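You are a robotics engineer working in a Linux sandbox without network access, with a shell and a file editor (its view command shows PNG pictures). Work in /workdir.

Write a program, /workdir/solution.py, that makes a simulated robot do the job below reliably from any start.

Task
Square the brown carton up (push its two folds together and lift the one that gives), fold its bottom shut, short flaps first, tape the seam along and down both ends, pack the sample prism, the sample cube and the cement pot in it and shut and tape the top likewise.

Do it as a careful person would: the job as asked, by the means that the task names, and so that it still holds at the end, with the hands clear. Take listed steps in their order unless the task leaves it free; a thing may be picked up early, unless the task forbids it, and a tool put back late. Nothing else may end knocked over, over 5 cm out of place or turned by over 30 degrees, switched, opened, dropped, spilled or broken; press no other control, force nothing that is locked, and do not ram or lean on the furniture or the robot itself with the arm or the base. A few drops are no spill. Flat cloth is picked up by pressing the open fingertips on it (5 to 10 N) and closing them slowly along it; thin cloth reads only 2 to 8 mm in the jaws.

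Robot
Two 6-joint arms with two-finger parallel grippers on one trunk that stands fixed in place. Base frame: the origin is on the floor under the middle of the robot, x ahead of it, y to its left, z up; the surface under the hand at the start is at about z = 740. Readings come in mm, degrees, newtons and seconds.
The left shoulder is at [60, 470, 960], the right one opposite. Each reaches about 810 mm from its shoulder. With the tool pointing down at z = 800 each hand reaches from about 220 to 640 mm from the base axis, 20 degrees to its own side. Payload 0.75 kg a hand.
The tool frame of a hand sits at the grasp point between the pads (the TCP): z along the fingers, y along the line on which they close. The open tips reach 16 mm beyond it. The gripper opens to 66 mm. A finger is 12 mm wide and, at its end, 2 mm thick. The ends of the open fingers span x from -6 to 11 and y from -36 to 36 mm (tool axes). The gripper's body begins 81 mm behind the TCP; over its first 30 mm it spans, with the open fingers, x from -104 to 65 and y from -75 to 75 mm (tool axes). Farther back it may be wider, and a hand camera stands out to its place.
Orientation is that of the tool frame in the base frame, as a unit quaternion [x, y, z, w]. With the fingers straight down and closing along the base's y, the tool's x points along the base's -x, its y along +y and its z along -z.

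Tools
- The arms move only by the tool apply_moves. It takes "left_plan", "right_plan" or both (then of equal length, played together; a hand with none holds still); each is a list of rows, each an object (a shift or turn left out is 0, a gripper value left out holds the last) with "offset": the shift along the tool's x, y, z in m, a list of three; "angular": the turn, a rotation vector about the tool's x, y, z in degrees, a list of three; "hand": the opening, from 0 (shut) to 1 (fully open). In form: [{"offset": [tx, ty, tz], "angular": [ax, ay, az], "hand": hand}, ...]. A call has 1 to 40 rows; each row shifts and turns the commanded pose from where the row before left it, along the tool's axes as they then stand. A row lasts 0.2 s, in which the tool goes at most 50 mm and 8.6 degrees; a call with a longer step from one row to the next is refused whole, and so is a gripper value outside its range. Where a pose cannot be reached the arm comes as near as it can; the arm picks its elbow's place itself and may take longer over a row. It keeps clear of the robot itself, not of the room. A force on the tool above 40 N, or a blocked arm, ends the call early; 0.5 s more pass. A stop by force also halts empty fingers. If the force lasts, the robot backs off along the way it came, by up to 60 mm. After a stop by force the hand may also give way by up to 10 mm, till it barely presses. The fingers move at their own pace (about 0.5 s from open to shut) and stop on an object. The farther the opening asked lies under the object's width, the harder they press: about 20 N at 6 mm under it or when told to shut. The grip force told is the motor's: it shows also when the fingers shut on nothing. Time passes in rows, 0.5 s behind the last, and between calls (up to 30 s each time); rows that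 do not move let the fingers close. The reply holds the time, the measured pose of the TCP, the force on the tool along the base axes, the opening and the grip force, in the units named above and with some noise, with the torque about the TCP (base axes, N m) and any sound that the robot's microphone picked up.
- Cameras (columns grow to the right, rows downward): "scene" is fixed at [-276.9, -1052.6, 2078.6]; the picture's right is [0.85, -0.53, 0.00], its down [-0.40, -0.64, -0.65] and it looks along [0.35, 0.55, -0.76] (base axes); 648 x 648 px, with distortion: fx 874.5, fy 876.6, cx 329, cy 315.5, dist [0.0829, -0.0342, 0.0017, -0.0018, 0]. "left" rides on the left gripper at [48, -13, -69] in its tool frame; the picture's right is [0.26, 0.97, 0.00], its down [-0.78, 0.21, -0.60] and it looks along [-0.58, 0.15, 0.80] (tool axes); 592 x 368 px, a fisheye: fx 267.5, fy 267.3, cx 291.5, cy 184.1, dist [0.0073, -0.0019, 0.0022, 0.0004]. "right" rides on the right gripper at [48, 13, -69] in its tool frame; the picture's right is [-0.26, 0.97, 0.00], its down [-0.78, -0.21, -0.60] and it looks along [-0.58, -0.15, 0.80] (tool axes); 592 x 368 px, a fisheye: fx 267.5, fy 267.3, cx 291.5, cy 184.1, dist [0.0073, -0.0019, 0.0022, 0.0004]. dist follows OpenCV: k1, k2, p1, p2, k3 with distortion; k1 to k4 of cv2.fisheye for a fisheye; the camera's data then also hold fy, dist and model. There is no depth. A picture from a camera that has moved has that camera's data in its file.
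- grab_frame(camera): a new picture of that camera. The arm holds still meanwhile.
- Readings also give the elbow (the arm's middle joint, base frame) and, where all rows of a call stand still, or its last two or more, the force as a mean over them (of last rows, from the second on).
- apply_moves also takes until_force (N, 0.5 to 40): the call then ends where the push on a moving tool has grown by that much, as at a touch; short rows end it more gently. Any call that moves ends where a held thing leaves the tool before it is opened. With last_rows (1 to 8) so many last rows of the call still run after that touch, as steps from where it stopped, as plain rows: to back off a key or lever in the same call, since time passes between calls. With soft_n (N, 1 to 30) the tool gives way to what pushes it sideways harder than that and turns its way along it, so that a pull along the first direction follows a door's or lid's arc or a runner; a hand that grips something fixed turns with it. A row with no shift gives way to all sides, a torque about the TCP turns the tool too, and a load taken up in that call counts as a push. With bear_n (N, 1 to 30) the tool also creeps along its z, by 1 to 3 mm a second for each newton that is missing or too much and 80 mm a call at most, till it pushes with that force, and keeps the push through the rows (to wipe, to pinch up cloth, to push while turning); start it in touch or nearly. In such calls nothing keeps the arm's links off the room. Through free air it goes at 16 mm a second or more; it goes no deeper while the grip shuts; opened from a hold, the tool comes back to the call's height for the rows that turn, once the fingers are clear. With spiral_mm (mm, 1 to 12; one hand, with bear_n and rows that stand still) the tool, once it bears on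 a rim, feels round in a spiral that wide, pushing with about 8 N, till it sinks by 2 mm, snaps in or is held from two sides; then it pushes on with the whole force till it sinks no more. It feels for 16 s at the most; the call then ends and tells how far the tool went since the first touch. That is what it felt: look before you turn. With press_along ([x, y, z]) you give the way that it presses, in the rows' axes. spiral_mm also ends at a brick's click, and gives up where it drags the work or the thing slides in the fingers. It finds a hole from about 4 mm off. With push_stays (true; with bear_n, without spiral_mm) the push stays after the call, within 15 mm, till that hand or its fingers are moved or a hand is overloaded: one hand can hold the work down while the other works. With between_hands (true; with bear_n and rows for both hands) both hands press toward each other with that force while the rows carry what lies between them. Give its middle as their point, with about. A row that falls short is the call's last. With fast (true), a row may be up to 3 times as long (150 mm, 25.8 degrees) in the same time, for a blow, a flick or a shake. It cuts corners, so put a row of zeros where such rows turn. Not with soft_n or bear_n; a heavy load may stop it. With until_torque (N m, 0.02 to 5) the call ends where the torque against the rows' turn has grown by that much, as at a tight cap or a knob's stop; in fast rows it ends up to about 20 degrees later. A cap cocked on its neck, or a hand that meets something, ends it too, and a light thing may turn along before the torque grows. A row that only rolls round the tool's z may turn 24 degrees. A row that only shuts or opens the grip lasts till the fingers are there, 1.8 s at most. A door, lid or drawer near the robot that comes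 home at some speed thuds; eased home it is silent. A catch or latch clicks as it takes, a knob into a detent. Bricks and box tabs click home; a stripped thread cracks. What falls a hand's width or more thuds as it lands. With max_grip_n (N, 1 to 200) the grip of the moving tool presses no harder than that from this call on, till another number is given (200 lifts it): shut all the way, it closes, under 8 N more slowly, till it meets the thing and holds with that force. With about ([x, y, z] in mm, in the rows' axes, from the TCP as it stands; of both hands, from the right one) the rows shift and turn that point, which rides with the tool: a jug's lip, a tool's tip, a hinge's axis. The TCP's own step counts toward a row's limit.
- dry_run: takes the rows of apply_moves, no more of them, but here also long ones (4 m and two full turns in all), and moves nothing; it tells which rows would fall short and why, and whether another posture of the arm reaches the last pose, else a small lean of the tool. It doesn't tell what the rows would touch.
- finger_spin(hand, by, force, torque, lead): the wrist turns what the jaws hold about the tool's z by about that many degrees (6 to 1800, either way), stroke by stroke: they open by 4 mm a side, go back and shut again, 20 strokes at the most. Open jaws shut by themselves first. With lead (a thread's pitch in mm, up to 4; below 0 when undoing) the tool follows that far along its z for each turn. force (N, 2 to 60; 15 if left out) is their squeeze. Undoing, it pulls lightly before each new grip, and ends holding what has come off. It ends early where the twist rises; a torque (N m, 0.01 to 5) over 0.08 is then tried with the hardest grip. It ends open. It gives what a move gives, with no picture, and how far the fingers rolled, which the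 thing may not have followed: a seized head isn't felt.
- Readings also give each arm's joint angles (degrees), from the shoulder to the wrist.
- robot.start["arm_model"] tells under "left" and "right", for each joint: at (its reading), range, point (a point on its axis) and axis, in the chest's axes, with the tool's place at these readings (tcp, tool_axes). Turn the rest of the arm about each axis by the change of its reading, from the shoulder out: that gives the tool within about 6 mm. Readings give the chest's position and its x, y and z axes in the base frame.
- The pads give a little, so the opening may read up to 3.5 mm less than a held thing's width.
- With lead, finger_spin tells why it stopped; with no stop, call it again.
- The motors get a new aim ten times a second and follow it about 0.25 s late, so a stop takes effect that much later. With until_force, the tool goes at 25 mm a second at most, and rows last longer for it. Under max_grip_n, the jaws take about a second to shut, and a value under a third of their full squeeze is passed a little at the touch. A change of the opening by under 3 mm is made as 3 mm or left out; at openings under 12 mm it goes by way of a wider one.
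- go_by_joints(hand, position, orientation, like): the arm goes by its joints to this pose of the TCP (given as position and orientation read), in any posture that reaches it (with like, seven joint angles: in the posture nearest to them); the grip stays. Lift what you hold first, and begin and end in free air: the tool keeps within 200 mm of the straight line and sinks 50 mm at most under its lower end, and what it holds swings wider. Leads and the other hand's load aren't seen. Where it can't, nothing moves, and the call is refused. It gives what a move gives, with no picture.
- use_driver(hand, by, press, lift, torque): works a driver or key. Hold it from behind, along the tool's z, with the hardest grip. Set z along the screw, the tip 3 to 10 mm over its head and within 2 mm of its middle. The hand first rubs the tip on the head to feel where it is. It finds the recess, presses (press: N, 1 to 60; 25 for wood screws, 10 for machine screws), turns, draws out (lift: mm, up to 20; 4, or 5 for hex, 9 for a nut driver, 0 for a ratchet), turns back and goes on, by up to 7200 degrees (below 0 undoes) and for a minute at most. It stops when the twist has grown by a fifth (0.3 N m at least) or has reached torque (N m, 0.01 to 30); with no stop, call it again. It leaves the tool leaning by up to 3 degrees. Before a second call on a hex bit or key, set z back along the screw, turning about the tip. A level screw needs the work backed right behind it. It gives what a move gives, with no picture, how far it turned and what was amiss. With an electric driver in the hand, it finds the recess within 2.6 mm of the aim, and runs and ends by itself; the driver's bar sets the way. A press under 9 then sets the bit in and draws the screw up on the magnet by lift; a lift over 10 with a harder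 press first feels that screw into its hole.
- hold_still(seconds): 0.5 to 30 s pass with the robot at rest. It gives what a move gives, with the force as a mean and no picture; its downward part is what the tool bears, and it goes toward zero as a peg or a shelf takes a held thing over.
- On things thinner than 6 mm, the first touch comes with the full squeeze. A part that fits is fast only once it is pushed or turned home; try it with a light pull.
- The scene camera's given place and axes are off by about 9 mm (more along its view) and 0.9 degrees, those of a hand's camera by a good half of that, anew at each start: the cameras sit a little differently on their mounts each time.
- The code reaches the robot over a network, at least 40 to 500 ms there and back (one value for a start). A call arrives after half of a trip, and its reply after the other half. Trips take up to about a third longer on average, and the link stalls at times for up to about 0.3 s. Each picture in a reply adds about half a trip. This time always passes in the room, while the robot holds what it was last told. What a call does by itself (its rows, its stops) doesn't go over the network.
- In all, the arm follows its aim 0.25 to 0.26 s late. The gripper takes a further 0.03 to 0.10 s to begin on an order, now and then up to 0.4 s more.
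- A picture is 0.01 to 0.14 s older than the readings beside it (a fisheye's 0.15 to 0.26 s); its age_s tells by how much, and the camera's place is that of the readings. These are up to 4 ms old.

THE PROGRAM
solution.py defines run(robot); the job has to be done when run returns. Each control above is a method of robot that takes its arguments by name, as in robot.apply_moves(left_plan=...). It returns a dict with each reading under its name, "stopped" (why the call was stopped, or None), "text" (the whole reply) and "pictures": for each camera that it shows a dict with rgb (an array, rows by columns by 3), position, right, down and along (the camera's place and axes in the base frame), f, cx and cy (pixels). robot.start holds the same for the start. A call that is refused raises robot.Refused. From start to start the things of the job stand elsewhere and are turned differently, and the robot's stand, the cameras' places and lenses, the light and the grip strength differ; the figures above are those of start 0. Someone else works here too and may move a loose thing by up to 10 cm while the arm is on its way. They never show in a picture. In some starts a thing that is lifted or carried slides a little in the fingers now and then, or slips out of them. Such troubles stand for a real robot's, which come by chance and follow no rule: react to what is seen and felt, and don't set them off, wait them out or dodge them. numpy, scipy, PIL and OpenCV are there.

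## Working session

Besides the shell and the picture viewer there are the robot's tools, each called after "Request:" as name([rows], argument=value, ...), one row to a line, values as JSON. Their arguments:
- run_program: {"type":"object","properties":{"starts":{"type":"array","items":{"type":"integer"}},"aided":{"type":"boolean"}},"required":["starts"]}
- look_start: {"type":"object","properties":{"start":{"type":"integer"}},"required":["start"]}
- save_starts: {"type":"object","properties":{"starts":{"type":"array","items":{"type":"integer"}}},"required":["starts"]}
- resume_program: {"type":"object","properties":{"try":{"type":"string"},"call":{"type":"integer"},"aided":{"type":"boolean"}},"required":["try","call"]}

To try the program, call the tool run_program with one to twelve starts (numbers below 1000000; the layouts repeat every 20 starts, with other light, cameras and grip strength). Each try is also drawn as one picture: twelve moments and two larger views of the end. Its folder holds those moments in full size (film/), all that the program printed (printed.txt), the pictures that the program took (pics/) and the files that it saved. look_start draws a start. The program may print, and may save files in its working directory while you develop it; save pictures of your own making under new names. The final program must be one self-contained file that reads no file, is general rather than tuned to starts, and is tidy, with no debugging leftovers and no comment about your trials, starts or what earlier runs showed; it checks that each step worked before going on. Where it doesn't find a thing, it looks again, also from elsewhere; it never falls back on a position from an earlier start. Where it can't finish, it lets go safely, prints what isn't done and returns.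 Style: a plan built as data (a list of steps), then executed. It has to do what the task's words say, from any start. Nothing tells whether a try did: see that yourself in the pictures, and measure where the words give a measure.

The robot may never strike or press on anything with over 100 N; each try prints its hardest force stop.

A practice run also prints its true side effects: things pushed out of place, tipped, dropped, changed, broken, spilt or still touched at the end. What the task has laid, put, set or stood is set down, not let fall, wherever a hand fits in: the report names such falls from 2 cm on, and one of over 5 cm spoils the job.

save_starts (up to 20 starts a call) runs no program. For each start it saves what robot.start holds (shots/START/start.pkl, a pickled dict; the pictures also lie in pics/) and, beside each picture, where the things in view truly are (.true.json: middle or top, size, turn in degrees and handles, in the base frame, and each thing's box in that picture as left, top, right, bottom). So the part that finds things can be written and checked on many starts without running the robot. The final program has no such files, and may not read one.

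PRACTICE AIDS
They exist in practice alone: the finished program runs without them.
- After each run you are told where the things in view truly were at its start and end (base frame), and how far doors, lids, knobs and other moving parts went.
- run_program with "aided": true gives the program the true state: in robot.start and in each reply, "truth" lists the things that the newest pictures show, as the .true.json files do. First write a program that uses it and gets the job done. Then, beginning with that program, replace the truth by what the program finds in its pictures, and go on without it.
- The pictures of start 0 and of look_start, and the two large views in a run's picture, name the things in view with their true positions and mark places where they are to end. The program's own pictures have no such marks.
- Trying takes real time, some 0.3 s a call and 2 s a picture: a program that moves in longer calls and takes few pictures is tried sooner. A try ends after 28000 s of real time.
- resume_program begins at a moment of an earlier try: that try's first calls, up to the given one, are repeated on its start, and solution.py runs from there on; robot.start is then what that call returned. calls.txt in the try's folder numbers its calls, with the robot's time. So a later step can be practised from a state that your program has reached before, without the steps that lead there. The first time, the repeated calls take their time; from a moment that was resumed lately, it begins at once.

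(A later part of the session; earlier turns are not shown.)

```bash
cd /workdir; cat src/d_things.py | grep -v '#dev$'
```

```text
# -------------------------------------------------------------------------------------- things

# The carton's frame sits in its middle: x toward the right wall, y toward the far wall, z along
# the tube. Walls and flaps are listed near, right, far, left.
HALF_LONG, HALF_WIDE, BOARD, FLAP = 120.0, 85.0, 3.5, 86.2
HINGES = vec(55.5, 52, 55.5, 52)
FLAT = 2.2                                              # the angle between the walls of the flat carton
SQUARE = 88.0                                           # that angle as shut flaps hold it
NEAR, RIGHT, FAR, LEFT = range(4)
OPEN, SHUT = np.zeros(4), np.full(4, 90.0)


def carton_shape(shear, upper=OPEN, lower=OPEN):
    wide = HALF_WIDE * heading(shear)
    corners = np.array([-HALF_LONG * X - wide, HALF_LONG * X - wide, HALF_LONG * X + wide, -HALF_LONG * X + wide])
    sides = np.roll(corners, -1, 0) - corners
    inward = np.cross(Z, unit(sides))
    walls = pose(corners + sides / 2 - inward * BOARD / 2, np.stack([unit(sides), inward, np.tile(Z, (4, 1))], -1))
    frames, halves = [walls], [np.column_stack([norm(sides) / 2, [BOARD / 2] * 4, HINGES])]
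    for end, angles in ((1, upper), (-1, lower)):
        frames.append(walls @ pose(end * HINGES[:, None] * Z, spin(0, -end * angles)) @ pose(end * FLAP / 2 * Z))
        halves.append(np.column_stack([norm(sides) / 2 - 2.5, [BOARD / 2] * 4, [FLAP / 2] * 4]))
    return Solid(np.vstack(frames), np.vstack(halves), ["brown"] * 12)


def nudged(T, x):
    """A level pose moved by x[0], x[1] on the table and turned by x[2] about its own origin."""
    return pose(T[:3, 3] + (x[0], x[1], 0), spin(2, x[2]) @ T[:3, :3])


def table_moves(T, reach, step, turn, turn_step):
    """Rigid moves of a thing at T over the table."""
    x = grid(span(reach, step), span(reach, step), span(turn, turn_step))
    return pose(T[:3, 3] + x * (1, 1, 0), spin(2, x[:, 2])) @ pose(-T[:3, 3])


class Carton(namedtuple("Carton", "base stance shear upper lower", defaults=("lying", FLAT, OPEN, OPEN))):
    """The carton: `base` is on the table under its middle or, as it lies, under its lowest wall's."""

    @property
    def frame(self):
        if self.stance == "lying":
            return self.base @ pose((HALF_WIDE * cosd(self.shear), 0, BOARD + HALF_WIDE * sind(self.shear)), spin(0, 90))
        return self.base @ pose({"bottom up": 141.5, "upright": 58.0}[self.stance] * Z)

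    @property
    def along(self):
        return self.base[:3, 0]

    @property
    def solid(self):
        return carton_shape(self.shear, self.upper, self.lower).at(self.frame)

    @property
    def bounds(self):
        return carton_shape(self.shear, self.upper, self.lower).bounds(self.frame)

    def varied(self, x):
        return self._replace(base=nudged(self.base, x), shear=self.shear + x[3], upper=self.upper + x[4:])

    def fitted(self, views, reach):
        """The carton as the pictures show it within `reach` of here, and the fit."""
        carton = self
        for far, turn in ((reach, 30), (18, 6))[reach <= 18:]:
            moves = table_moves(carton.frame, far, far / 9, turn, turn / 4)
            carton = carton._replace(base=moves[sweep(views, carton.solid, moves, far / 9)] @ carton.base)
        tube = self.shear != FLAT
        free = np.r_[1, 1, 1, tube and self.upper[NEAR] != 90 and self.lower[NEAR] != 90, tube & (self.upper != 90)]
        found = fit(views, lambda x: carton.varied(x * free).solid, (8, 8, 4, 6, 3, 3, 3, 3), slack=2)
        return carton.varied(found.x * free), found

    def flap_frame(self, flap, angle):
        """On an upper flap's hinge: x along it, z along the flap, y the way in which it folds."""
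        return self.solid.frames[flap] @ pose(HINGES[flap] * Z, spin(0, -angle))

    def shows_open(self, views, gun):
        """Whether the pictures show brown where a long flap that is taken for shut would stick out if it were not."""
        body = self.solid if gun is None else self.solid + GUN.at(gun)
        body.halves += 4
        for flap, angle in itertools.product((NEAR, FAR), range(5, 80, 10)):
            points, shares = apply(self.flap_frame(flap, angle), grid(span(110, 10), (0,), range(15, 85, 7))), []
            for view in views:
                eye = view.T[:3, 3]
                uv = view.project(points[view.sees(points) & np.isinf(body.cast(eye, unit(points - eye))[0])])
                if len(uv) > 7:
                    shares.append(np.mean((view.sample("brown", uv) > 0.075) & (view.sample("light", uv) > 0.15)))
            if shares and min(shares) > 0.8:
                return True
        return False


def find_sheet(views):
    """Roughly where the flat carton lies."""
    plane = TopView((0, 800), (-700, 400), 6)
    brown = plane.votes(views, "brown", TABLE + 5, 0.075)
    score, x, y, yaw = plane.peaks(range(-180, 0, 3), lambda yaw: plane.respond(
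        brown, yaw, 300, lambda u, v: contrast(rectangle(u, v, 205, 142), rectangle(u, v, 235, 172))))[0]
    if score < 0.25:
        raise Trouble("the flat carton is not to be seen")
    return level(x, y, TABLE, yaw) @ pose(-HALF_WIDE * X)


# A good's frame stands on the table under its middle; the hand closes along its y.
Good = namedtuple("Good", "name half weight solid")
PRISM = Good("sample prism", vec(80, 20, 20), 5.5, block((0, 0, 20), (80, 20, 20), "grey"))
CUBE = Good("sample cube", vec(25, 25, 25), 2.7, block((0, 0, 25), (25, 25, 25), "grey"))
POT = Good("cement pot", vec(27, 27, 23), 1.0, drum((0, 0, 43), 26.2, 2.9, "red") + drum((0, 0, 19), 25.5, 19, "", 4))
GOODS = (POT, PRISM, CUBE)

# The tape gun's frame is on the table under its middle as it lies, x from the handle to the roller.
ROLL, ROLLER, GUN_CENTRE = vec(34.5, 9.5, 32), vec(141, -52, 31), vec(15, -5, 22)
HANDLE = vec(-89.5, -17, 30)
GUN = (drum(ROLL, 52, 24, "orange") + drum(ROLL, 35.5, 24.5, "blue") + drum(ROLLER, 12, 25, "", 3)
       + block((106, -12.5, 32), (51, 0.3, 24), "orange", -61) + block((12, -6.5, 2.5), (52, 29.5, 1.5), "")
       + block((86, -20, 2.5), (50, 20, 1.5), "", -41) + block((48, -33, 2.5), (88, 9, 1.5), "", -8.5)
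       + block(HANDLE, (63.5, 10.5, 11), "blue") + block(HANDLE, (63.5, 9, 14.5), "blue")
       + block(HANDLE, (63.5, 5.5, 16), "blue") + block((-33, -17, 12), (7, 10, 8), "blue"))
HELD_GUN = GUN + drum(ROLLER, 12.3, 24, "orange", 4)    # from the side, the tape is seen round the roller
# How it can rest on the table: face up, face down, on either edge, and on its head.
GUN_RESTS = [pose(height * Z, spin(1, -slope) @ spin(0, roll)) for height, slope, roll in
             ((0, 0, 0), (56, 3.7, 180), (46, 7, 90), (48.5, 21, -90), (85, -49, -90))]
GUN_BALLS = np.array([(*ROLL, 58), (*ROLLER, 28), (100, -25, 30, 34), (-60, -17, 30, 20), (-100, -17, 30, 20),
                      (-138, -17, 30, 20)])


def fit_on_table(views, solid, guess, reach=0, close=False):
    """A solid's pose on the table near a guess, which may be off by `reach`; and the fit."""
    if reach:
        moves = table_moves(guess, reach, reach / 7, 10, 2.5)
        guess = moves[sweep(views, solid.at(guess), moves, reach / 7)] @ guess
    reaches, step, slack = ((5, 3, 2), 4, 1) if close else ((7, 4, 3), 6, 0)
    found = fit(views, lambda x: solid.at(nudged(guess, x)), (8, 8, 8), reaches, step, slack)
    return nudged(guess, found.x), found


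def good_candidates(views, good, plane):
    """Poses at which the pictures show something like a good's top."""
    top = TABLE + 2 * good.half[2]
    if good is POT:
        red = plane.votes(views, "red", top, 0.08)
        found = plane.peaks([0], lambda yaw: plane.respond(
            red, yaw, 45, lambda u, v: contrast(np.hypot(u, v) < 25, np.hypot(u, v) < 42)), 2)
    else:
        grey = np.clip(plane.median(views, "grey", top), -0.1, 0.16)
        a, b = good.half[:2]

        def edge(normal, half, other):
            def weigh(u, v):
                depth, along = half - (u, v, -u, -v)[normal], (v, u)[normal % 2]
                strip = (np.abs(along) < other - 2) & (np.abs(depth) < 9)
                return contrast(strip & (depth > 2), strip & (depth < -2))
            return weigh

        def score_at(yaw):
            sides = [plane.respond(grey, yaw, a + 20, edge(k, *((a, b), (b, a))[k % 2])) for k in range(4)]
            return np.minimum(np.array(sides), 0.03).sum(0) + np.min(sides, 0)

        found = plane.peaks(range(0, 180 if a > b else 90, 5), score_at, 4)
    return [level(x, y, TABLE, yaw) for _, x, y, yaw in found]


def find_good(views, good, plane, others=()):
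    """A good's pose on the table, or None; `others` are (good, pose) of those known to lie elsewhere."""
    best, place = 0.5, None
    for guess in good_candidates(views, good, plane):
        T, found = fit_on_table(views, good.solid, guess)
        apart = all(box_distance(P, other.half, T[:3, 3]) > good.half[1] - 6 for other, P in others)
        if apart and found.count >= 14 and found.share > best:
            best, place = found.share, T
    return place


def leaning(slope, roll):
    """The gun's pose with its lowest point on the table, its handle raised by a slope."""
    T = pose(NONE, spin(1, slope) @ spin(0, roll))
    middle, half = GUN.at(T).bounds(np.eye(4))
    return shifted(T, (half[2] - middle[2, 3]) * Z)


def lies_level(place):
    """Whether the gun rests on the table alone."""
    return any(np.abs((place[2] - rest[2] - (0, 0, 0, TABLE)) / (0.1, 0.2, 0.2, 10)).max() < 1 for rest in GUN_RESTS)


def find_gun(views, fallen):
    """The tape gun's pose, found by its blue handle and its roll; or None. One that has fallen may lean on something."""
    plane = TopView((100, 800), (-950, 200), 5)
    votes = lru_cache(None)(lambda tint, z: plane.votes(views, tint, z, {"blue": 0.12, "orange": 0.06}[tint]))
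    marks = [("blue", HANDLE + along * X) for along in span(50, 20)] + [("orange", ROLL + 44 * heading(a)) for a in (0, 90, 270)]

    def likeliest(rest):
        def score_at(yaw):
            points = [(tint, apply(level(0, 0, TABLE, yaw) @ rest, mark)) for tint, mark in marks]
            return sum(np.roll(votes(tint, round(p[2], -1)), np.rint(-p[:2] / plane.cell).astype(int), (0, 1)) for tint, p in points)

        score, x, y, yaw = plane.peaks(range(0, 360, 6), score_at)[0]
        return score, level(x, y, TABLE, yaw) @ rest

    def fit_freely(guess):
        moves = pose(apply(guess, HANDLE)) @ pose(NONE, from_rotvec(np.outer(span(24, 8), guess[:3, 0]))) @ pose(-apply(guess, HANDLE))
        moves = (table_moves(guess, 12, 4, 4, 4)[:, None] @ moves).reshape(-1, 4, 4)
        guess = moves[sweep(views, GUN.at(guess), moves, 4)] @ guess
        found = fit(views, lambda x: GUN.at(guess @ small(x)), (8, 8, 8, 8, 6, 6), (9, 7, 5, 4, 3), 6)
        return guess @ small(found.x), found

    fits = [fit_on_table(views, GUN, turned(guess, Z, turn, apply(guess, HANDLE)), 28)
            for _, guess in map(likeliest, GUN_RESTS) for turn in (0, 180)]
    place, found = max(fits, key=lambda pair: merit(pair[1], 0.45))
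    if fallen:
        leans = [max((likeliest(leaning(slope, roll)) for slope in (-40, -25, 12, 22, 32, 42, 54)), key=lambda pair: pair[0])[1]
                 for roll in range(0, 360, 45)]
        fits = [fit_freely(guess) for guess in leans]
        place, found = max([(place, found)] + [pair for pair in fits if not lies_level(pair[0])],
                           key=lambda pair: merit(pair[1], 0.45) * (1.3 if pair[0] is place else 1))
    on_roll = sum((GUN.tints[match.box] == "orange").sum() for match in found.matches)
    return place if merit(found, 0.45) > 30 and on_roll > 0.2 * found.count else None


def find_table_edges(views):
    """The least x and the greatest y of the table top, where its colour ends."""
    plane = TopView((180, 640), (-120, 560), 4)
    warmth, light = (plane.median(views, name, TABLE) for name in ("brown", "grey"))
    across = np.median(warmth[plane.xs > 300], 0)
    fall = across[:-4] - across[4:]
    left = plane.ys[2:-2][np.argmax(fall * (plane.ys[2:-2] > 150))] if fall.max() > 0.012 else plane.ys[-1]
    strip = (plane.ys > 0) & (plane.ys < left - 20)
    change = np.median((np.abs(warmth[3:] - warmth[:-3]) * 3 + np.abs(light[3:] - light[:-3]))[:, strip], 1)
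    edges = plane.xs[1:-2][(change > 0.06) & (plane.xs[1:-2] < 330)]
    return (edges.max() if len(edges) else plane.xs[0]), left


class Calibration:
    """Finds the errors of arms and cameras, and the flat carton's pose, from sights of its outline."""

    def __init__(self, rig, sheet):
        self.rig, self.guess, self.sheet, self.sights = rig, sheet, sheet, []
        self.x = np.zeros(45)
        self.sigma = np.r_[ERROR_SPREAD, ERROR_SPREAD, 9, 9, 14, 1, 1, 1, 40, 40, 6]

    def add(self, view):
        """Takes a picture in, if the carton's outline is found in it."""
        solid = Carton(self.sheet).solid
        eye = pose(view.T[:3, 3], view.T[:3, :3])
        reach = 9 if view.fisheye else 2.5
        turns = grid(span(reach, reach / 10), span(reach, reach / 10), span(6, 3))
        moves = eye @ pose(NONE, from_rotvec(turns)) @ inv(eye)
        solid = solid.at(moves[sweep([view], solid, moves)])
        found = fit([view], lambda x: solid.at(eye @ small(x) @ inv(eye)), (15, 15, 15, 4, 4, 4), (14, 10, 6, 4, 3))
        if found.share < 0.7 or found.count < 40:
            return False
        m = found.matches[0]
        self.sights.append((view, apply(inv(self.sheet), Carton(self.sheet).solid.points(m.box, m.local)), m))
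        for scale in (20, 4, 1):
            self.x = robust_fit(self.misses, self.x, self.sigma, scale, 2)
        self.install(self.x)
        return True

    def install(self, x):
        for arm, errors in zip(self.rig.arms.values(), (x[:18], x[18:36])):
            if not np.array_equal(errors, arm.errors):
                arm.set_errors(errors)
        self.rig.scene_shift, self.sheet = small(x[36:42]), nudged(self.guess, x[42:])

    def update(self, view):
        """Gives a picture its camera's pose by the errors as now known."""
        arm = self.rig.arms.get(view.camera)
        view.T = arm.tool(view.q) @ arm.mount if arm else view.given @ self.rig.scene_shift
        return view

    def misses(self, x):
        self.install(x)
        return np.concatenate([((self.update(view).project(apply(self.sheet, points)) - m.uv) * m.normal).sum(1)
                               for view, points, m in self.sights])

    def agreement(self):
        """For each picture, the share of its edge points that are in accord with the rest."""
        close = np.abs(self.misses(self.x)) < 2
        ends = np.cumsum([len(points) for _, points, _ in self.sights])
        return np.array([part.mean() for part in np.split(close, ends[:-1])])

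    def weed(self):
        """Leaves out the pictures that disagree with the rest; gives for each picture whether it was kept."""
        kept = self.agreement() > 0.75
        self.sights = list(itertools.compress(self.sights, kept))
        self.x = robust_fit(self.misses, self.x, self.sigma, 1, 4) if kept.any() else self.x
        self.install(self.x)
        return kept

    def postures(self, side):
        """Joint angles from which a hand sees the carton, each as unlike the earlier ones as can be."""
        middle = apply(self.sheet, (HALF_WIDE + 50 * SIGN[side], 0, 0))
        places = middle + grid(span(210, 70), span(280, 70), (200, 270, 340))
        places = places[(norm(places - middle) < 400) & (norm(places - middle) > 240)]
        q, _ = self.rig.viewpoints(side, middle, places, room=45)
        q = q[(np.abs(q[:, 3]) < 115) & (np.abs(q[:, 5]) < 150)]
        weights = vec(2, 2, 1.5, 1, 1, 0.6)
        novelty = norm((q - HOME) * weights)
        chosen = q[np.argmin(novelty)]
        while True:
            yield chosen
            novelty = np.minimum(novelty, norm((q - chosen) * weights))
            chosen = q[np.argmax(novelty)]
```

```bash
cd /workdir; dev/build
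```

```text
(no output)
```

Request:
run_program(starts=[41,42,47,50,51,52,53,54,55,56,57,58], aided=true)

```text
start 41: the program ran to its end; ended at 1738 s after 1127 calls; force stops 0; side effects: none; picture: runs/112_start41/film.png
truly, at the start (base frame, mm): brown carton middle [403.0, -170.0, 742.0], turned -65.0 degrees; sample prism middle [548.0, 182.0, 760.0], turned 73.0 degrees; brown carton inside top [358.0, -191.0, 828.0], turned -65.0 degrees; sample cube middle [441.0, 40.0, 765.0], turned 98.0 degrees; cement pot middle [378.0, 191.0, 763.0], turned 21.0 degrees; brown carton left bottom flap middle [302.0, -178.0, 749.0], turned to 0.0 degrees (shut 90.0, open 0.0); brown carton left top flap middle [474.0, -98.0, 749.0], turned to 0.0 degrees (shut 90.0, open 0.0); brown carton left wall middle [388.0, -138.0, 749.0], turned to 2.0 degrees (shut 90.0, open 0.0); brown carton front bottom flap middle [313.0, -212.0, 742.0], turned to 0.0 degrees (shut 90.0, open 0.0); brown carton front top flap middle [493.0, -129.0, 742.0], turned to 0.0 degrees (shut 90.0, open 0.0); brown carton back bottom flap middle [384.0, -366.0, 752.0], turned to 0.0 degrees (shut 90.0, open 0.0); brown carton back wall middle [474.0, -324.0, 752.0], turned to 178.0 degrees (shut 90.0, open 0.0); brown carton right bottom flap middle [403.0, -396.0, 745.0], turned to -0.0 degrees (shut 90.0, open 0.0); brown carton right wall middle [489.0, -356.0, 745.0], turned to 2.0 degrees (shut 90.0, open 0.0); brown carton back top flap middle [564.0, -283.0, 752.0], turned to 0.0 degrees (shut 90.0, open 0.0); brown carton right top flap middle [575.0, -316.0, 745.0], turned to -0.0 degrees (shut 90.0, open 0.0)
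truly, at the end (base frame, mm): brown carton middle [417.0, -81.0, 797.0], turned -91.0 degrees; brown carton right top flap middle [327.0, -162.0, 849.0], turned to 90.0 degrees (shut 90.0, open 0.0)
truly, parts that move: brown carton left bottom flap turns from 90 (shut) to 0 (open) degrees: 0 at the start, 0 to 159.5 on the way, 89.7 at the end; brown carton left top flap turns from 90 (shut) to 0 (open) degrees: 0 at the start, 0 to 114.2 on the way, 90 at the end; brown carton left wall turns from 90 (shut) to 0 (open) degrees: 2 at the start, 2 to 133.7 on the way, 87.8 at the end; brown carton front bottom flap turns from 90 (shut) to 0 (open) degrees: 0 at the start, 0 to 90.3 on the way, 90.1 at the end; brown carton front top flap turns from 90 (shut) to 0 (open) degrees: 0 at the start, -0.1 to 90.8 on the way, 90.1 at the end; brown carton back bottom flap turns from 90 (shut) to 0 (open) degrees: 0 at the start, 0 to 90.3 on the way, 89.9 at the end; brown carton back wall turns from 90 (shut) to 0 (open) degrees: 178 at the start, 46.3 to 178 on the way, 92.2 at the end; brown carton right bottom flap turns from 90 (shut) to 0 (open) degrees: -0 at the start, -0 to 159.1 on the way, 89.8 at the end
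pack cube: the sample cube is no longer under the hand

start 42: the program ran to its end; ended at 1881 s after 1269 calls; force stops 0; side effects: none; picture: runs/112_start42/film.png
truly, at the start (base frame, mm): brown carton middle [282.0, -102.0, 742.0], turned -107.0 degrees; sample prism middle [474.0, 245.0, 760.0], turned 47.0 degrees; brown carton inside top [234.0, -88.0, 828.0], turned -107.0 degrees; sample cube middle [303.0, 107.0, 765.0], turned -111.0 degrees; cement pot middle [248.0, 230.0, 763.0], turned 139.0 degrees; brown carton left top flap middle [383.0, -95.0, 749.0], turned to 0.0 degrees (shut 90.0, open 0.0); brown carton left wall middle [292.0, -68.0, 749.0], turned to 2.0 degrees (shut 90.0, open 0.0); brown carton front top flap middle [377.0, -130.0, 742.0], turned to 0.0 degrees (shut 90.0, open 0.0); brown carton left bottom flap middle [201.0, -41.0, 749.0], turned to 0.0 degrees (shut 90.0, open 0.0); brown carton front bottom flap middle [187.0, -74.0, 742.0], turned to 0.0 degrees (shut 90.0, open 0.0); brown carton back top flap middle [328.0, -293.0, 752.0], turned to 0.0 degrees (shut 90.0, open 0.0); brown carton back wall middle [233.0, -265.0, 752.0], turned to 178.0 degrees (shut 90.0, open 0.0); brown carton back bottom flap middle [139.0, -237.0, 752.0], turned to 0.0 degrees (shut 90.0, open 0.0); leaflet middle [683.0, -131.0, 873.0], turned -82.0 degrees
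truly, at the end (base frame, mm): brown carton middle [418.0, -82.0, 797.0], turned -92.0 degrees; blue tape gun middle [359.0, -546.0, 769.0], turned 37.0 degrees; brown carton right top flap middle [327.0, -160.0, 849.0], turned to 90.0 degrees (shut 90.0, open 0.0)
truly, parts that move: brown carton left top flap turns from 90 (shut) to 0 (open) degrees: 0 at the start, 0 to 114.5 on the way, 90 at the end; brown carton left wall turns from 90 (shut) to 0 (open) degrees: 2 at the start, 2 to 133.5 on the way, 88.2 at the end; brown carton front top flap turns from 90 (shut) to 0 (open) degrees: 0 at the start, -0.1 to 91 on the way, 90 at the end; brown carton left bottom flap turns from 90 (shut) to 0 (open) degrees: 0 at the start, 0 to 160.1 on the way, 89.9 at the end; brown carton front bottom flap turns from 90 (shut) to 0 (open) degrees: 0 at the start, 0 to 90.3 on the way, 90 at the end; brown carton back top flap turns from 90 (shut) to 0 (open) degrees: 0 at the start, -1.6 to 90.3 on the way, 90.3 at the end; brown carton back wall turns from 90 (shut) to 0 (open) degrees: 178 at the start, 46.5 to 178 on the way, 91.8 at the end; brown carton back bottom flap turns from 90 (shut) to 0 (open) degrees: 0 at the start, 0 to 90.4 on the way, 89.8 at the end

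start 47: the program ran to its end; ended at 4247 s after 2690 calls; force stops 0; side effects: none; picture: runs/112_start47/film.png
truly, at the start (base frame, mm): brown carton middle [307.0, -143.0, 742.0], turned -81.0 degrees; sample prism middle [466.0, 32.0, 760.0], turned -65.0 degrees; brown carton inside top [258.0, -151.0, 828.0], turned -81.0 degrees; sample cube middle [611.0, 36.0, 765.0], turned -141.0 degrees; cement pot middle [461.0, 192.0, 763.0], turned -106.0 degrees; brown carton front top flap middle [404.0, -127.0, 742.0], turned to 0.0 degrees (shut 90.0, open 0.0); brown carton left top flap middle [395.0, -93.0, 749.0], turned to 0.0 degrees (shut 90.0, open 0.0); brown carton left wall middle [301.0, -108.0, 749.0], turned to 2.0 degrees (shut 90.0, open 0.0); brown carton back top flap middle [432.0, -295.0, 752.0], turned to 0.0 degrees (shut 90.0, open 0.0); brown carton back wall middle [334.0, -311.0, 752.0], turned to 178.0 degrees (shut 90.0, open 0.0); brown carton front bottom flap middle [209.0, -159.0, 742.0], turned to 0.0 degrees (shut 90.0, open 0.0); brown carton left bottom flap middle [208.0, -124.0, 749.0], turned to 0.0 degrees (shut 90.0, open 0.0); brown carton back bottom flap middle [236.0, -327.0, 752.0], turned to 0.0 degrees (shut 90.0, open 0.0); leaflet middle [726.0, -328.0, 873.0], turned -102.0 degrees
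truly, at the end (base frame, mm): brown carton middle [402.0, -77.0, 797.0], turned -91.0 degrees; brown carton right top flap middle [313.0, -158.0, 849.0], turned to 90.4 degrees (shut 90.0, open 0.0)
truly, parts that move: brown carton front top flap turns from 90 (shut) to 0 (open) degrees: 0 at the start, 0 to 90.8 on the way, 90 at the end; brown carton left top flap turns from 90 (shut) to 0 (open) degrees: 0 at the start, 0 to 112.2 on the way, 90 at the end; brown carton left wall turns from 90 (shut) to 0 (open) degrees: 2 at the start, 2 to 134.2 on the way, 87.7 at the end; brown carton back top flap turns from 90 (shut) to 0 (open) degrees: 0 at the start, -2.8 to 90.3 on the way, 90.2 at the end; brown carton back wall turns from 90 (shut) to 0 (open) degrees: 178 at the start, 45.8 to 178 on the way, 92.3 at the end; brown carton front bottom flap turns from 90 (shut) to 0 (open) degrees: 0 at the start, 0 to 90.3 on the way, 90 at the end; brown carton left bottom flap turns from 90 (shut) to 0 (open) degrees: 0 at the start, 0 to 158.3 on the way, 89.7 at the end; brown carton back bottom flap turns from 90 (shut) to 0 (open) degrees: 0 at the start, 0 to 90.3 on the way, 90 at the end
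make room: the goods cannot be brought out of the way
make room: the sample prism lies too far out to be lifted
make room: stopped in row 7 (left hand): the held thing left the tool

start 50: the program ran to its end; ended at 1847 s after 1246 calls; force stops 0; side effects: none; picture: runs/112_start50/film.png
truly, at the start (base frame, mm): brown carton middle [376.0, -222.0, 742.0], turned -83.0 degrees; sample prism middle [555.0, 40.0, 760.0], turned -159.0 degrees; brown carton inside top [327.0, -227.0, 828.0], turned -83.0 degrees; sample cube middle [316.0, 174.0, 765.0], turned -27.0 degrees; cement pot middle [314.0, 5.0, 763.0], turned 93.0 degrees; brown carton left wall middle [372.0, -187.0, 749.0], turned to 2.0 degrees (shut 90.0, open 0.0); brown carton left top flap middle [466.0, -176.0, 749.0], turned to 0.0 degrees (shut 90.0, open 0.0); brown carton left bottom flap middle [278.0, -198.0, 749.0], turned to 0.0 degrees (shut 90.0, open 0.0); brown carton front top flap middle [474.0, -210.0, 742.0], turned to 0.0 degrees (shut 90.0, open 0.0); brown carton front bottom flap middle [278.0, -233.0, 742.0], turned to 0.0 degrees (shut 90.0, open 0.0); brown carton back wall middle [396.0, -390.0, 752.0], turned to 178.0 degrees (shut 90.0, open 0.0); brown carton back bottom flap middle [298.0, -402.0, 752.0], turned to 0.0 degrees (shut 90.0, open 0.0); brown carton back top flap middle [494.0, -379.0, 752.0], turned to 0.0 degrees (shut 90.0, open 0.0); brown carton right wall middle [400.0, -426.0, 745.0], turned to 2.0 degrees (shut 90.0, open 0.0); brown carton right bottom flap middle [306.0, -436.0, 745.0], turned to -0.0 degrees (shut 90.0, open 0.0); brown carton right top flap middle [494.0, -414.0, 745.0], turned to -0.0 degrees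 (shut 90.0, open 0.0)
truly, at the end (base frame, mm): brown carton middle [401.0, -81.0, 797.0], turned -90.0 degrees; brown carton right top flap middle [313.0, -163.0, 849.0], turned to 90.0 degrees (shut 90.0, open 0.0)
truly, parts that move: brown carton left wall turns from 90 (shut) to 0 (open) degrees: 2 at the start, 2 to 133.8 on the way, 87.7 at the end; brown carton left top flap turns from 90 (shut) to 0 (open) degrees: 0 at the start, 0 to 113.9 on the way, 90 at the end; brown carton left bottom flap turns from 90 (shut) to 0 (open) degrees: 0 at the start, 0 to 159.8 on the way, 89.7 at the end; brown carton front top flap turns from 90 (shut) to 0 (open) degrees: 0 at the start, -0.2 to 90.8 on the way, 90.1 at the end; brown carton front bottom flap turns from 90 (shut) to 0 (open) degrees: 0 at the start, 0 to 90.3 on the way, 90 at the end; brown carton back wall turns from 90 (shut) to 0 (open) degrees: 178 at the start, 46.2 to 178 on the way, 92.3 at the end; brown carton back bottom flap turns from 90 (shut) to 0 (open) degrees: 0 at the start, 0 to 90.3 on the way, 90 at the end; brown carton back top flap turns from 90 (shut) to 0 (open) degrees: 0 at the start, -2 to 90.3 on the way, 90.3 at the end

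start 51: the program ran to its end; ended at 2433 s after 1372 calls; force stops 2, the hardest at 43 N; side effects: sp gun on the floor; picture: runs/112_start51/film.png
truly, at the start (base frame, mm): sample prism middle [659.0, 99.0, 760.0], turned 51.0 degrees; brown carton inside top [379.0, -144.0, 828.0], turned -99.0 degrees; sample cube middle [403.0, 93.0, 765.0], turned 10.0 degrees; cement pot middle [538.0, 189.0, 763.0], turned 44.0 degrees; brown carton front bottom flap middle [330.0, -136.0, 742.0], turned to 0.0 degrees (shut 90.0, open 0.0); brown carton back bottom flap middle [304.0, -304.0, 752.0], turned to 0.0 degrees (shut 90.0, open 0.0); brown carton back wall middle [402.0, -320.0, 752.0], turned to 178.0 degrees (shut 90.0, open 0.0); brown carton left bottom flap middle [340.0, -102.0, 749.0], turned to 0.0 degrees (shut 90.0, open 0.0); brown carton left wall middle [434.0, -117.0, 749.0], turned to 2.0 degrees (shut 90.0, open 0.0); brown carton right bottom flap middle [303.0, -340.0, 745.0], turned to -0.0 degrees (shut 90.0, open 0.0); brown carton right wall middle [396.0, -354.0, 745.0], turned to 2.0 degrees (shut 90.0, open 0.0); brown carton front top flap middle [526.0, -167.0, 742.0], turned to 0.0 degrees (shut 90.0, open 0.0); brown carton back top flap middle [500.0, -335.0, 752.0], turned to 0.0 degrees (shut 90.0, open 0.0); brown carton left top flap middle [527.0, -132.0, 749.0], turned to 0.0 degrees (shut 90.0, open 0.0); brown carton right top flap middle [490.0, -369.0, 745.0], turned to -0.0 degrees (shut 90.0, open 0.0); blue tape gun middle [431.0, -580.0, 769.0], turned 10.0 degrees
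truly, at the end (base frame, mm): brown carton middle [426.0, -63.0, 797.0], turned -90.0 degrees
truly, parts that move: brown carton front bottom flap turns from 90 (shut) to 0 (open) degrees: 0 at the start, 0 to 90.3 on the way, 90 at the end; brown carton back bottom flap turns from 90 (shut) to 0 (open) degrees: 0 at the start, 0 to 90.3 on the way, 90 at the end; brown carton back wall turns from 90 (shut) to 0 (open) degrees: 178 at the start, 45.8 to 178 on the way, 92.3 at the end; brown carton left bottom flap turns from 90 (shut) to 0 (open) degrees: 0 at the start, 0 to 159.3 on the way, 89.7 at the end; brown carton left wall turns from 90 (shut) to 0 (open) degrees: 2 at the start, 2 to 134.2 on the way, 87.7 at the end; brown carton right bottom flap turns from 90 (shut) to 0 (open) degrees: -0 at the start, -0 to 159.1 on the way, 89.7 at the end; brown carton right wall turns from 90 (shut) to 0 (open) degrees: 2 at the start, 2 to 134.2 on the way, 87.7 at the end; brown carton front top flap turns from 90 (shut) to 0 (open) degrees: 0 at the start, -0.1 to 90.8 on the way, 90 at the end
gun back again: stopped in row 10 (right hand): the held thing left the tool
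gun back again: the tape gun cannot be found
gun back again: the tape gun cannot be found
gun back again: stopped in row 15 (right hand): the force on the tool passed its limit at 43 N (the readings are from after the stop)
gun back again: stopped in row 16 (right hand): the force on the tool passed its limit at 40 N (the readings are from after the stop)
not done: gun back again; check top; hands clear

start 52: the program ran to its end; ended at 1883 s after 1151 calls; force stops 0; side effects: none; picture: runs/112_start52/film.png
truly, at the start (base frame, mm): brown carton middle [264.0, -231.0, 742.0], turned -101.0 degrees; sample prism middle [405.0, 203.0, 760.0], turned 169.0 degrees; brown carton inside top [215.0, -222.0, 828.0], turned -101.0 degrees; sample cube middle [340.0, -43.0, 765.0], turned -169.0 degrees; cement pot middle [319.0, 97.0, 763.0], turned 141.0 degrees; brown carton left wall middle [271.0, -197.0, 749.0], turned to 2.0 degrees (shut 90.0, open 0.0); brown carton left top flap middle [364.0, -216.0, 749.0], turned to 0.0 degrees (shut 90.0, open 0.0); brown carton back top flap middle [327.0, -417.0, 752.0], turned to 0.0 degrees (shut 90.0, open 0.0); brown carton left bottom flap middle [177.0, -178.0, 749.0], turned to 0.0 degrees (shut 90.0, open 0.0); brown carton right top flap middle [316.0, -451.0, 745.0], turned to -0.0 degrees (shut 90.0, open 0.0); brown carton front top flap middle [361.0, -251.0, 742.0], turned to 0.0 degrees (shut 90.0, open 0.0); brown carton front bottom flap middle [167.0, -212.0, 742.0], turned to 0.0 degrees (shut 90.0, open 0.0); brown carton back wall middle [230.0, -398.0, 752.0], turned to 178.0 degrees (shut 90.0, open 0.0); brown carton right wall middle [223.0, -433.0, 745.0],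 turned to 2.0 degrees (shut 90.0, open 0.0); leaflet middle [636.0, -195.0, 873.0], turned -69.0 degrees; blue tape gun middle [329.0, -703.0, 769.0], turned 22.0 degrees
truly, at the end (base frame, mm): brown carton middle [399.0, -78.0, 797.0], turned -94.0 degrees
truly, parts that move: brown carton left wall turns from 90 (shut) to 0 (open) degrees: 2 at the start, 2 to 133.8 on the way, 87.9 at the end; brown carton left top flap turns from 90 (shut) to 0 (open) degrees: 0 at the start, 0 to 112.9 on the way, 90 at the end; brown carton back top flap turns from 90 (shut) to 0 (open) degrees: 0 at the start, -1.6 to 90.3 on the way, 90.3 at the end; brown carton left bottom flap turns from 90 (shut) to 0 (open) degrees: 0 at the start, 0 to 160.1 on the way, 89.7 at the end; brown carton right top flap turns from 90 (shut) to 0 (open) degrees: -0 at the start, -0 to 157.4 on the way, 90.1 at the end; brown carton front top flap turns from 90 (shut) to 0 (open) degrees: 0 at the start, -0.2 to 90.8 on the way, 90 at the end; brown carton front bottom flap turns from 90 (shut) to 0 (open) degrees: 0 at the start, 0 to 90.3 on the way, 90.1 at the end; brown carton back wall turns from 90 (shut) to 0 (open) degrees: 178 at the start, 46.2 to 178 on the way, 92.1 at the end

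start 53: the program ran to its end; ended at 1918 s after 1138 calls; force stops 0; side effects: none; picture: runs/112_start53/film.png
truly, at the start (base frame, mm): sample prism middle [496.0, 125.0, 760.0], turned -152.0 degrees; brown carton inside top [399.0, -79.0, 828.0], turned -108.0 degrees; sample cube middle [267.0, 158.0, 765.0], turned -87.0 degrees; cement pot middle [379.0, 236.0, 763.0], turned 70.0 degrees; brown carton back bottom flap middle [300.0, -226.0, 752.0], turned to 0.0 degrees (shut 90.0, open 0.0); brown carton front bottom flap middle [353.0, -64.0, 742.0], turned to 0.0 degrees (shut 90.0, open 0.0); brown carton left bottom flap middle [367.0, -32.0, 749.0], turned to 0.0 degrees (shut 90.0, open 0.0); brown carton right bottom flap middle [293.0, -260.0, 745.0], turned to -0.0 degrees (shut 90.0, open 0.0); brown carton back wall middle [394.0, -256.0, 752.0], turned to 178.0 degrees (shut 90.0, open 0.0); brown carton left wall middle [458.0, -61.0, 749.0], turned to 2.0 degrees (shut 90.0, open 0.0); brown carton right wall middle [383.0, -290.0, 745.0], turned to 2.0 degrees (shut 90.0, open 0.0); brown carton back top flap middle [488.0, -286.0, 752.0], turned to 0.0 degrees (shut 90.0, open 0.0); brown carton left top flap middle [548.0, -90.0, 749.0], turned to 0.0 degrees (shut 90.0, open 0.0); brown carton front top flap middle [541.0, -125.0, 742.0], turned to 0.0 degrees (shut 90.0, open 0.0); brown carton right top flap middle [474.0, -319.0, 745.0], turned to -0.0 degrees (shut 90.0, open 0.0)
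truly, at the end (base frame, mm): brown carton middle [400.0, -82.0, 797.0], turned -95.0 degrees; blue tape gun middle [437.0, -571.0, 769.0], turned 2.0 degrees; brown carton right top flap middle [306.0, -156.0, 849.0], turned to 90.8 degrees (shut 90.0, open 0.0)
truly, parts that move: brown carton back bottom flap turns from 90 (shut) to 0 (open) degrees: 0 at the start, 0 to 90.5 on the way, 90 at the end; brown carton front bottom flap turns from 90 (shut) to 0 (open) degrees: 0 at the start, 0 to 90.4 on the way, 90 at the end; brown carton left bottom flap turns from 90 (shut) to 0 (open) degrees: 0 at the start, 0 to 159.5 on the way, 89.7 at the end; brown carton right bottom flap turns from 90 (shut) to 0 (open) degrees: -0 at the start, -0 to 158.7 on the way, 89.7 at the end; brown carton back wall turns from 90 (shut) to 0 (open) degrees: 178 at the start, 46.2 to 178 on the way, 91.4 at the end; brown carton left wall turns from 90 (shut) to 0 (open) degrees: 2 at the start, 2 to 133.8 on the way, 88.6 at the end; brown carton right wall turns from 90 (shut) to 0 (open) degrees: 2 at the start, 2 to 133.8 on the way, 88.6 at the end; brown carton back top flap turns from 90 (shut) to 0 (open) degrees: 0 at the start, -1.7 to 90.3 on the way, 90.3 at the end

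start 54: the program ran to its end; ended at 1671 s after 1078 calls; force stops 0; side effects: none; picture: runs/112_start54/film.png
truly, at the start (base frame, mm): sample prism middle [536.0, 168.0, 760.0], turned -50.0 degrees; brown carton inside top [350.0, -165.0, 828.0], turned -90.0 degrees; sample cube middle [318.0, 72.0, 765.0], turned -53.0 degrees; cement pot middle [417.0, 162.0, 763.0], turned 175.0 degrees; brown carton left wall middle [400.0, -130.0, 749.0], turned to 2.0 degrees (shut 90.0, open 0.0); brown carton left bottom flap middle [305.0, -130.0, 749.0], turned to 0.0 degrees (shut 90.0, open 0.0); brown carton front bottom flap middle [301.0, -165.0, 742.0], turned to 0.0 degrees (shut 90.0, open 0.0); brown carton back wall middle [400.0, -335.0, 752.0], turned to 178.0 degrees (shut 90.0, open 0.0); brown carton left top flap middle [495.0, -130.0, 749.0], turned to 0.0 degrees (shut 90.0, open 0.0); brown carton front top flap middle [499.0, -165.0, 742.0], turned to 0.0 degrees (shut 90.0, open 0.0); brown carton back bottom flap middle [301.0, -335.0, 752.0], turned to 0.0 degrees (shut 90.0, open 0.0); brown carton right wall middle [400.0, -370.0, 745.0], turned to 2.0 degrees (shut 90.0, open 0.0); brown carton back top flap middle [499.0, -335.0, 752.0], turned to 0.0 degrees (shut 90.0, open 0.0); brown carton right bottom flap middle [305.0, -370.0, 745.0], turned to -0.0 degrees (shut 90.0, open 0.0); brown carton right top flap middle [495.0, -370.0, 745.0], turned to -0.0 degrees (shut 90.0, open 0.0)
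truly, at the end (base frame, mm): brown carton middle [407.0, -79.0, 797.0], turned -91.0 degrees; blue tape gun middle [412.0, -609.0, 769.0], turned 10.0 degrees; brown carton right top flap middle [317.0, -160.0, 849.0], turned to 90.0 degrees (shut 90.0, open 0.0)
truly, parts that move: brown carton left wall turns from 90 (shut) to 0 (open) degrees: 2 at the start, 2 to 133.9 on the way, 87.8 at the end; brown carton left bottom flap turns from 90 (shut) to 0 (open) degrees: 0 at the start, 0 to 160.1 on the way, 89.7 at the end; brown carton front bottom flap turns from 90 (shut) to 0 (open) degrees: 0 at the start, 0 to 90.3 on the way, 90 at the end; brown carton back wall turns from 90 (shut) to 0 (open) degrees: 178 at the start, 46.1 to 178 on the way, 92.2 at the end; brown carton left top flap turns from 90 (shut) to 0 (open) degrees: 0 at the start, 0 to 114.1 on the way, 90 at the end; brown carton front top flap turns from 90 (shut) to 0 (open) degrees: 0 at the start, -0.4 to 90.8 on the way, 90.1 at the end; brown carton back bottom flap turns from 90 (shut) to 0 (open) degrees: 0 at the start, 0 to 90.3 on the way, 90 at the end; brown carton right wall turns from 90 (shut) to 0 (open) degrees: 2 at the start, 2 to 133.9 on the way, 87.8 at the end

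start 55: the program ran to its end; ended at 1677 s after 1140 calls; force stops 0; side effects: none; picture: runs/112_start55/film.png
truly, at the start (base frame, mm): brown carton middle [361.0, -83.0, 742.0], turned -91.0 degrees; sample prism middle [458.0, 196.0, 760.0], turned -2.0 degrees; brown carton inside top [312.0, -82.0, 828.0], turned -91.0 degrees; sample cube middle [271.0, 109.0, 765.0], turned 8.0 degrees; cement pot middle [365.0, 288.0, 763.0], turned 68.0 degrees; brown carton left bottom flap middle [267.0, -46.0, 749.0], turned to 0.0 degrees (shut 90.0, open 0.0); brown carton front bottom flap middle [263.0, -81.0, 742.0], turned to 0.0 degrees (shut 90.0, open 0.0); brown carton left wall middle [362.0, -48.0, 749.0], turned to 2.0 degrees (shut 90.0, open 0.0); brown carton left top flap middle [457.0, -50.0, 749.0], turned to 0.0 degrees (shut 90.0, open 0.0); brown carton back bottom flap middle [259.0, -251.0, 752.0], turned to 0.0 degrees (shut 90.0, open 0.0); brown carton front top flap middle [460.0, -85.0, 742.0], turned to 0.0 degrees (shut 90.0, open 0.0); brown carton back wall middle [358.0, -253.0, 752.0], turned to 178.0 degrees (shut 90.0, open 0.0); brown carton back top flap middle [457.0, -255.0, 752.0], turned to 0.0 degrees (shut 90.0, open 0.0)
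truly, at the end (base frame, mm): brown carton middle [394.0, -85.0, 797.0], turned -93.0 degrees; brown carton right top flap middle [304.0, -159.0, 849.0], turned to 90.0 degrees (shut 90.0, open 0.0)
truly, parts that move: brown carton left bottom flap turns from 90 (shut) to 0 (open) degrees: 0 at the start, 0 to 159.7 on the way, 89.7 at the end; brown carton front bottom flap turns from 90 (shut) to 0 (open) degrees: 0 at the start, 0 to 90.6 on the way, 90 at the end; brown carton left wall turns from 90 (shut) to 0 (open) degrees: 2 at the start, 2 to 134.2 on the way, 89.9 at the end; brown carton left top flap turns from 90 (shut) to 0 (open) degrees: 0 at the start, 0 to 112.7 on the way, 90 at the end; brown carton back bottom flap turns from 90 (shut) to 0 (open) degrees: 0 at the start, 0 to 90.6 on the way, 90 at the end; brown carton front top flap turns from 90 (shut) to 0 (open) degrees: 0 at the start, -0.9 to 90.4 on the way, 90 at the end; brown carton back wall turns from 90 (shut) to 0 (open) degrees: 178 at the start, 45.8 to 178 on the way, 90.1 at the end; brown carton back top flap turns from 90 (shut) to 0 (open) degrees: 0 at the start, -1.3 to 90.3 on the way, 90.3 at the end
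take gun again: stopped in row 6 (right hand): the held thing left the tool

start 56: the program ran to its end; ended at 2076 s after 1279 calls; force stops 0; side effects: none; picture: runs/112_start56/film.png
truly, at the start (base frame, mm): brown carton middle [400.0, -115.0, 742.0], turned -90.0 degrees; sample prism middle [582.0, 134.0, 760.0], turned -57.0 degrees; brown carton inside top [350.0, -115.0, 828.0], turned -90.0 degrees; sample cube middle [466.0, 58.0, 765.0], turned -169.0 degrees; cement pot middle [341.0, 141.0, 763.0], turned 51.0 degrees; brown carton back wall middle [400.0, -285.0, 752.0], turned to 178.0 degrees (shut 90.0, open 0.0); brown carton back bottom flap middle [301.0, -285.0, 752.0], turned to 0.0 degrees (shut 90.0, open 0.0); brown carton right wall middle [400.0, -320.0, 745.0], turned to 2.0 degrees (shut 90.0, open 0.0); brown carton right bottom flap middle [305.0, -320.0, 745.0], turned to -0.0 degrees (shut 90.0, open 0.0); brown carton front bottom flap middle [301.0, -115.0, 742.0], turned to 0.0 degrees (shut 90.0, open 0.0); brown carton left bottom flap middle [305.0, -80.0, 749.0], turned to 0.0 degrees (shut 90.0, open 0.0); brown carton back top flap middle [499.0, -285.0, 752.0], turned to 0.0 degrees (shut 90.0, open 0.0); brown carton left wall middle [400.0, -80.0, 749.0], turned to 2.0 degrees (shut 90.0, open 0.0); brown carton right top flap middle [495.0, -320.0, 745.0], turned to -0.0 degrees (shut 90.0, open 0.0); brown carton front top flap middle [499.0, -115.0, 742.0], turned to 0.0 degrees (shut 90.0, open 0.0); brown carton left top flap middle [495.0, -80.0, 749.0], turned to 0.0 degrees (shut 90.0, open 0.0)
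truly, at the end (base frame, mm): brown carton middle [409.0, -90.0, 797.0], turned -92.0 degrees; blue tape gun middle [412.0, -560.0, 769.0], turned 9.0 degrees; brown carton right top flap middle [318.0, -169.0, 849.0], turned to 90.0 degrees (shut 90.0, open 0.0)
truly, parts that move: brown carton back wall turns from 90 (shut) to 0 (open) degrees: 178 at the start, 46.5 to 178 on the way, 92.2 at the end; brown carton back bottom flap turns from 90 (shut) to 0 (open) degrees: 0 at the start, 0 to 90.3 on the way, 90 at the end; brown carton right wall turns from 90 (shut) to 0 (open) degrees: 2 at the start, 2 to 133.5 on the way, 87.8 at the end; brown carton right bottom flap turns from 90 (shut) to 0 (open) degrees: -0 at the start, -0 to 158.2 on the way, 89.7 at the end; brown carton front bottom flap turns from 90 (shut) to 0 (open) degrees: 0 at the start, 0 to 90.3 on the way, 90 at the end; brown carton left bottom flap turns from 90 (shut) to 0 (open) degrees: 0 at the start, 0 to 158.9 on the way, 89.7 at the end; brown carton back top flap turns from 90 (shut) to 0 (open) degrees: 0 at the start, -2.1 to 90.3 on the way, 90.3 at the end; brown carton left wall turns from 90 (shut) to 0 (open) degrees: 2 at the start, 2 to 133.5 on the way, 87.8 at the end
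make room: stopped in row 6 (left hand): the held thing left the tool
take gun: stopped in row 10 (right hand): the held thing left the tool
pack cube: the sample cube is no longer under the hand
pack cube: the sample cube lies too far out to be lifted

start 57: the program ran to its end; ended at 1771 s after 1099 calls; force stops 0; side effects: none; picture: runs/112_start57/film.png
truly, at the start (base frame, mm): brown carton middle [347.0, -151.0, 742.0], turned -71.0 degrees; sample prism middle [434.0, 267.0, 760.0], turned -100.0 degrees; brown carton inside top [300.0, -167.0, 828.0], turned -71.0 degrees; sample cube middle [364.0, 112.0, 765.0], turned -90.0 degrees; cement pot middle [582.0, 156.0, 763.0], turned -134.0 degrees; brown carton left wall middle [336.0, -117.0, 749.0], turned to 2.0 degrees (shut 90.0, open 0.0); brown carton left bottom flap middle [246.0, -148.0, 749.0], turned to 0.0 degrees (shut 90.0, open 0.0); brown carton front bottom flap middle [254.0, -183.0, 742.0], turned to 0.0 degrees (shut 90.0, open 0.0); brown carton left top flap middle [426.0, -87.0, 749.0], turned to 0.0 degrees (shut 90.0, open 0.0); brown carton front top flap middle [441.0, -118.0, 742.0], turned to 0.0 degrees (shut 90.0, open 0.0); brown carton back wall middle [402.0, -311.0, 752.0], turned to 178.0 degrees (shut 90.0, open 0.0); brown carton back bottom flap middle [309.0, -343.0, 752.0], turned to 0.0 degrees (shut 90.0, open 0.0); brown carton back top flap middle [496.0, -279.0, 752.0], turned to 0.0 degrees (shut 90.0, open 0.0); brown carton right wall middle [414.0, -345.0, 745.0], turned to 2.0 degrees (shut 90.0, open 0.0); brown carton right bottom flap middle [324.0, -375.0, 745.0], turned to -0.0 degrees (shut 90.0, open 0.0); brown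 carton right top flap middle [504.0, -314.0, 745.0], turned to -0.0 degrees (shut 90.0, open 0.0)
truly, at the end (base frame, mm): brown carton middle [404.0, -83.0, 797.0], turned -92.0 degrees; brown carton right top flap middle [314.0, -160.0, 849.0], turned to 90.4 degrees (shut 90.0, open 0.0)
truly, parts that move: brown carton left wall turns from 90 (shut) to 0 (open) degrees: 2 at the start, 2 to 133.6 on the way, 89.4 at the end; brown carton left bottom flap turns from 90 (shut) to 0 (open) degrees: 0 at the start, 0 to 159.8 on the way, 89.7 at the end; brown carton front bottom flap turns from 90 (shut) to 0 (open) degrees: 0 at the start, 0 to 90.6 on the way, 90 at the end; brown carton left top flap turns from 90 (shut) to 0 (open) degrees: 0 at the start, 0 to 113.9 on the way, 90 at the end; brown carton front top flap turns from 90 (shut) to 0 (open) degrees: 0 at the start, 0 to 91.1 on the way, 90 at the end; brown carton back wall turns from 90 (shut) to 0 (open) degrees: 178 at the start, 46.4 to 178 on the way, 90.6 at the end; brown carton back bottom flap turns from 90 (shut) to 0 (open) degrees: 0 at the start, 0 to 90.6 on the way, 90 at the end; brown carton back top flap turns from 90 (shut) to 0 (open) degrees: 0 at the start, -0.8 to 90.3 on the way, 90.3 at the end
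make room: the sample cube is no longer under the hand

start 58: the program ran to its end; ended at 1676 s after 1129 calls; force stops 0; side effects: none; picture: runs/112_start58/film.png
truly, at the start (base frame, mm): brown carton middle [385.0, -118.0, 742.0], turned -106.0 degrees; sample prism middle [539.0, 69.0, 760.0], turned -104.0 degrees; brown carton inside top [338.0, -104.0, 828.0], turned -106.0 degrees; sample cube middle [418.0, 73.0, 765.0], turned -10.0 degrees; cement pot middle [347.0, 185.0, 763.0], turned 173.0 degrees; brown carton left bottom flap middle [304.0, -57.0, 749.0], turned to 0.0 degrees (shut 90.0, open 0.0); brown carton left wall middle [395.0, -84.0, 749.0], turned to 2.0 degrees (shut 90.0, open 0.0); brown carton front bottom flap middle [290.0, -90.0, 742.0], turned to 0.0 degrees (shut 90.0, open 0.0); brown carton left top flap middle [486.0, -111.0, 749.0], turned to 0.0 degrees (shut 90.0, open 0.0); brown carton back bottom flap middle [243.0, -253.0, 752.0], turned to 0.0 degrees (shut 90.0, open 0.0); brown carton front top flap middle [480.0, -145.0, 742.0], turned to 0.0 degrees (shut 90.0, open 0.0); brown carton back wall middle [338.0, -281.0, 752.0], turned to 178.0 degrees (shut 90.0, open 0.0); brown carton right bottom flap middle [237.0, -288.0, 745.0], turned to -0.0 degrees (shut 90.0, open 0.0); brown carton right wall middle [328.0, -315.0, 745.0], turned to 2.0 degrees (shut 90.0, open 0.0); brown carton back top flap middle [433.0, -308.0, 752.0], turned to 0.0 degrees (shut 90.0, open 0.0); brown carton right top flap middle [419.0, -341.0, 745.0], turned to -0.0 degrees (shut 90.0, open 0.0)
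truly, at the end (base frame, mm): brown carton middle [402.0, -82.0, 797.0], turned -93.0 degrees; brown carton right top flap middle [310.0, -159.0, 849.0], turned to 90.0 degrees (shut 90.0, open 0.0)
truly, parts that move: brown carton left bottom flap turns from 90 (shut) to 0 (open) degrees: 0 at the start, 0 to 159.8 on the way, 89.7 at the end; brown carton left wall turns from 90 (shut) to 0 (open) degrees: 2 at the start, 2 to 133.8 on the way, 87.8 at the end; brown carton front bottom flap turns from 90 (shut) to 0 (open) degrees: 0 at the start, 0 to 90.3 on the way, 90 at the end; brown carton left top flap turns from 90 (shut) to 0 (open) degrees: 0 at the start, 0 to 113.3 on the way, 90 at the end; brown carton back bottom flap turns from 90 (shut) to 0 (open) degrees: 0 at the start, 0 to 90.3 on the way, 89.8 at the end; brown carton front top flap turns from 90 (shut) to 0 (open) degrees: 0 at the start, -0.3 to 90.8 on the way, 90.1 at the end; brown carton back wall turns from 90 (shut) to 0 (open) degrees: 178 at the start, 46.2 to 178 on the way, 92.2 at the end; brown carton right bottom flap turns from 90 (shut) to 0 (open) degrees: -0 at the start, -0 to 157.9 on the way, 89.8 at the end
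```

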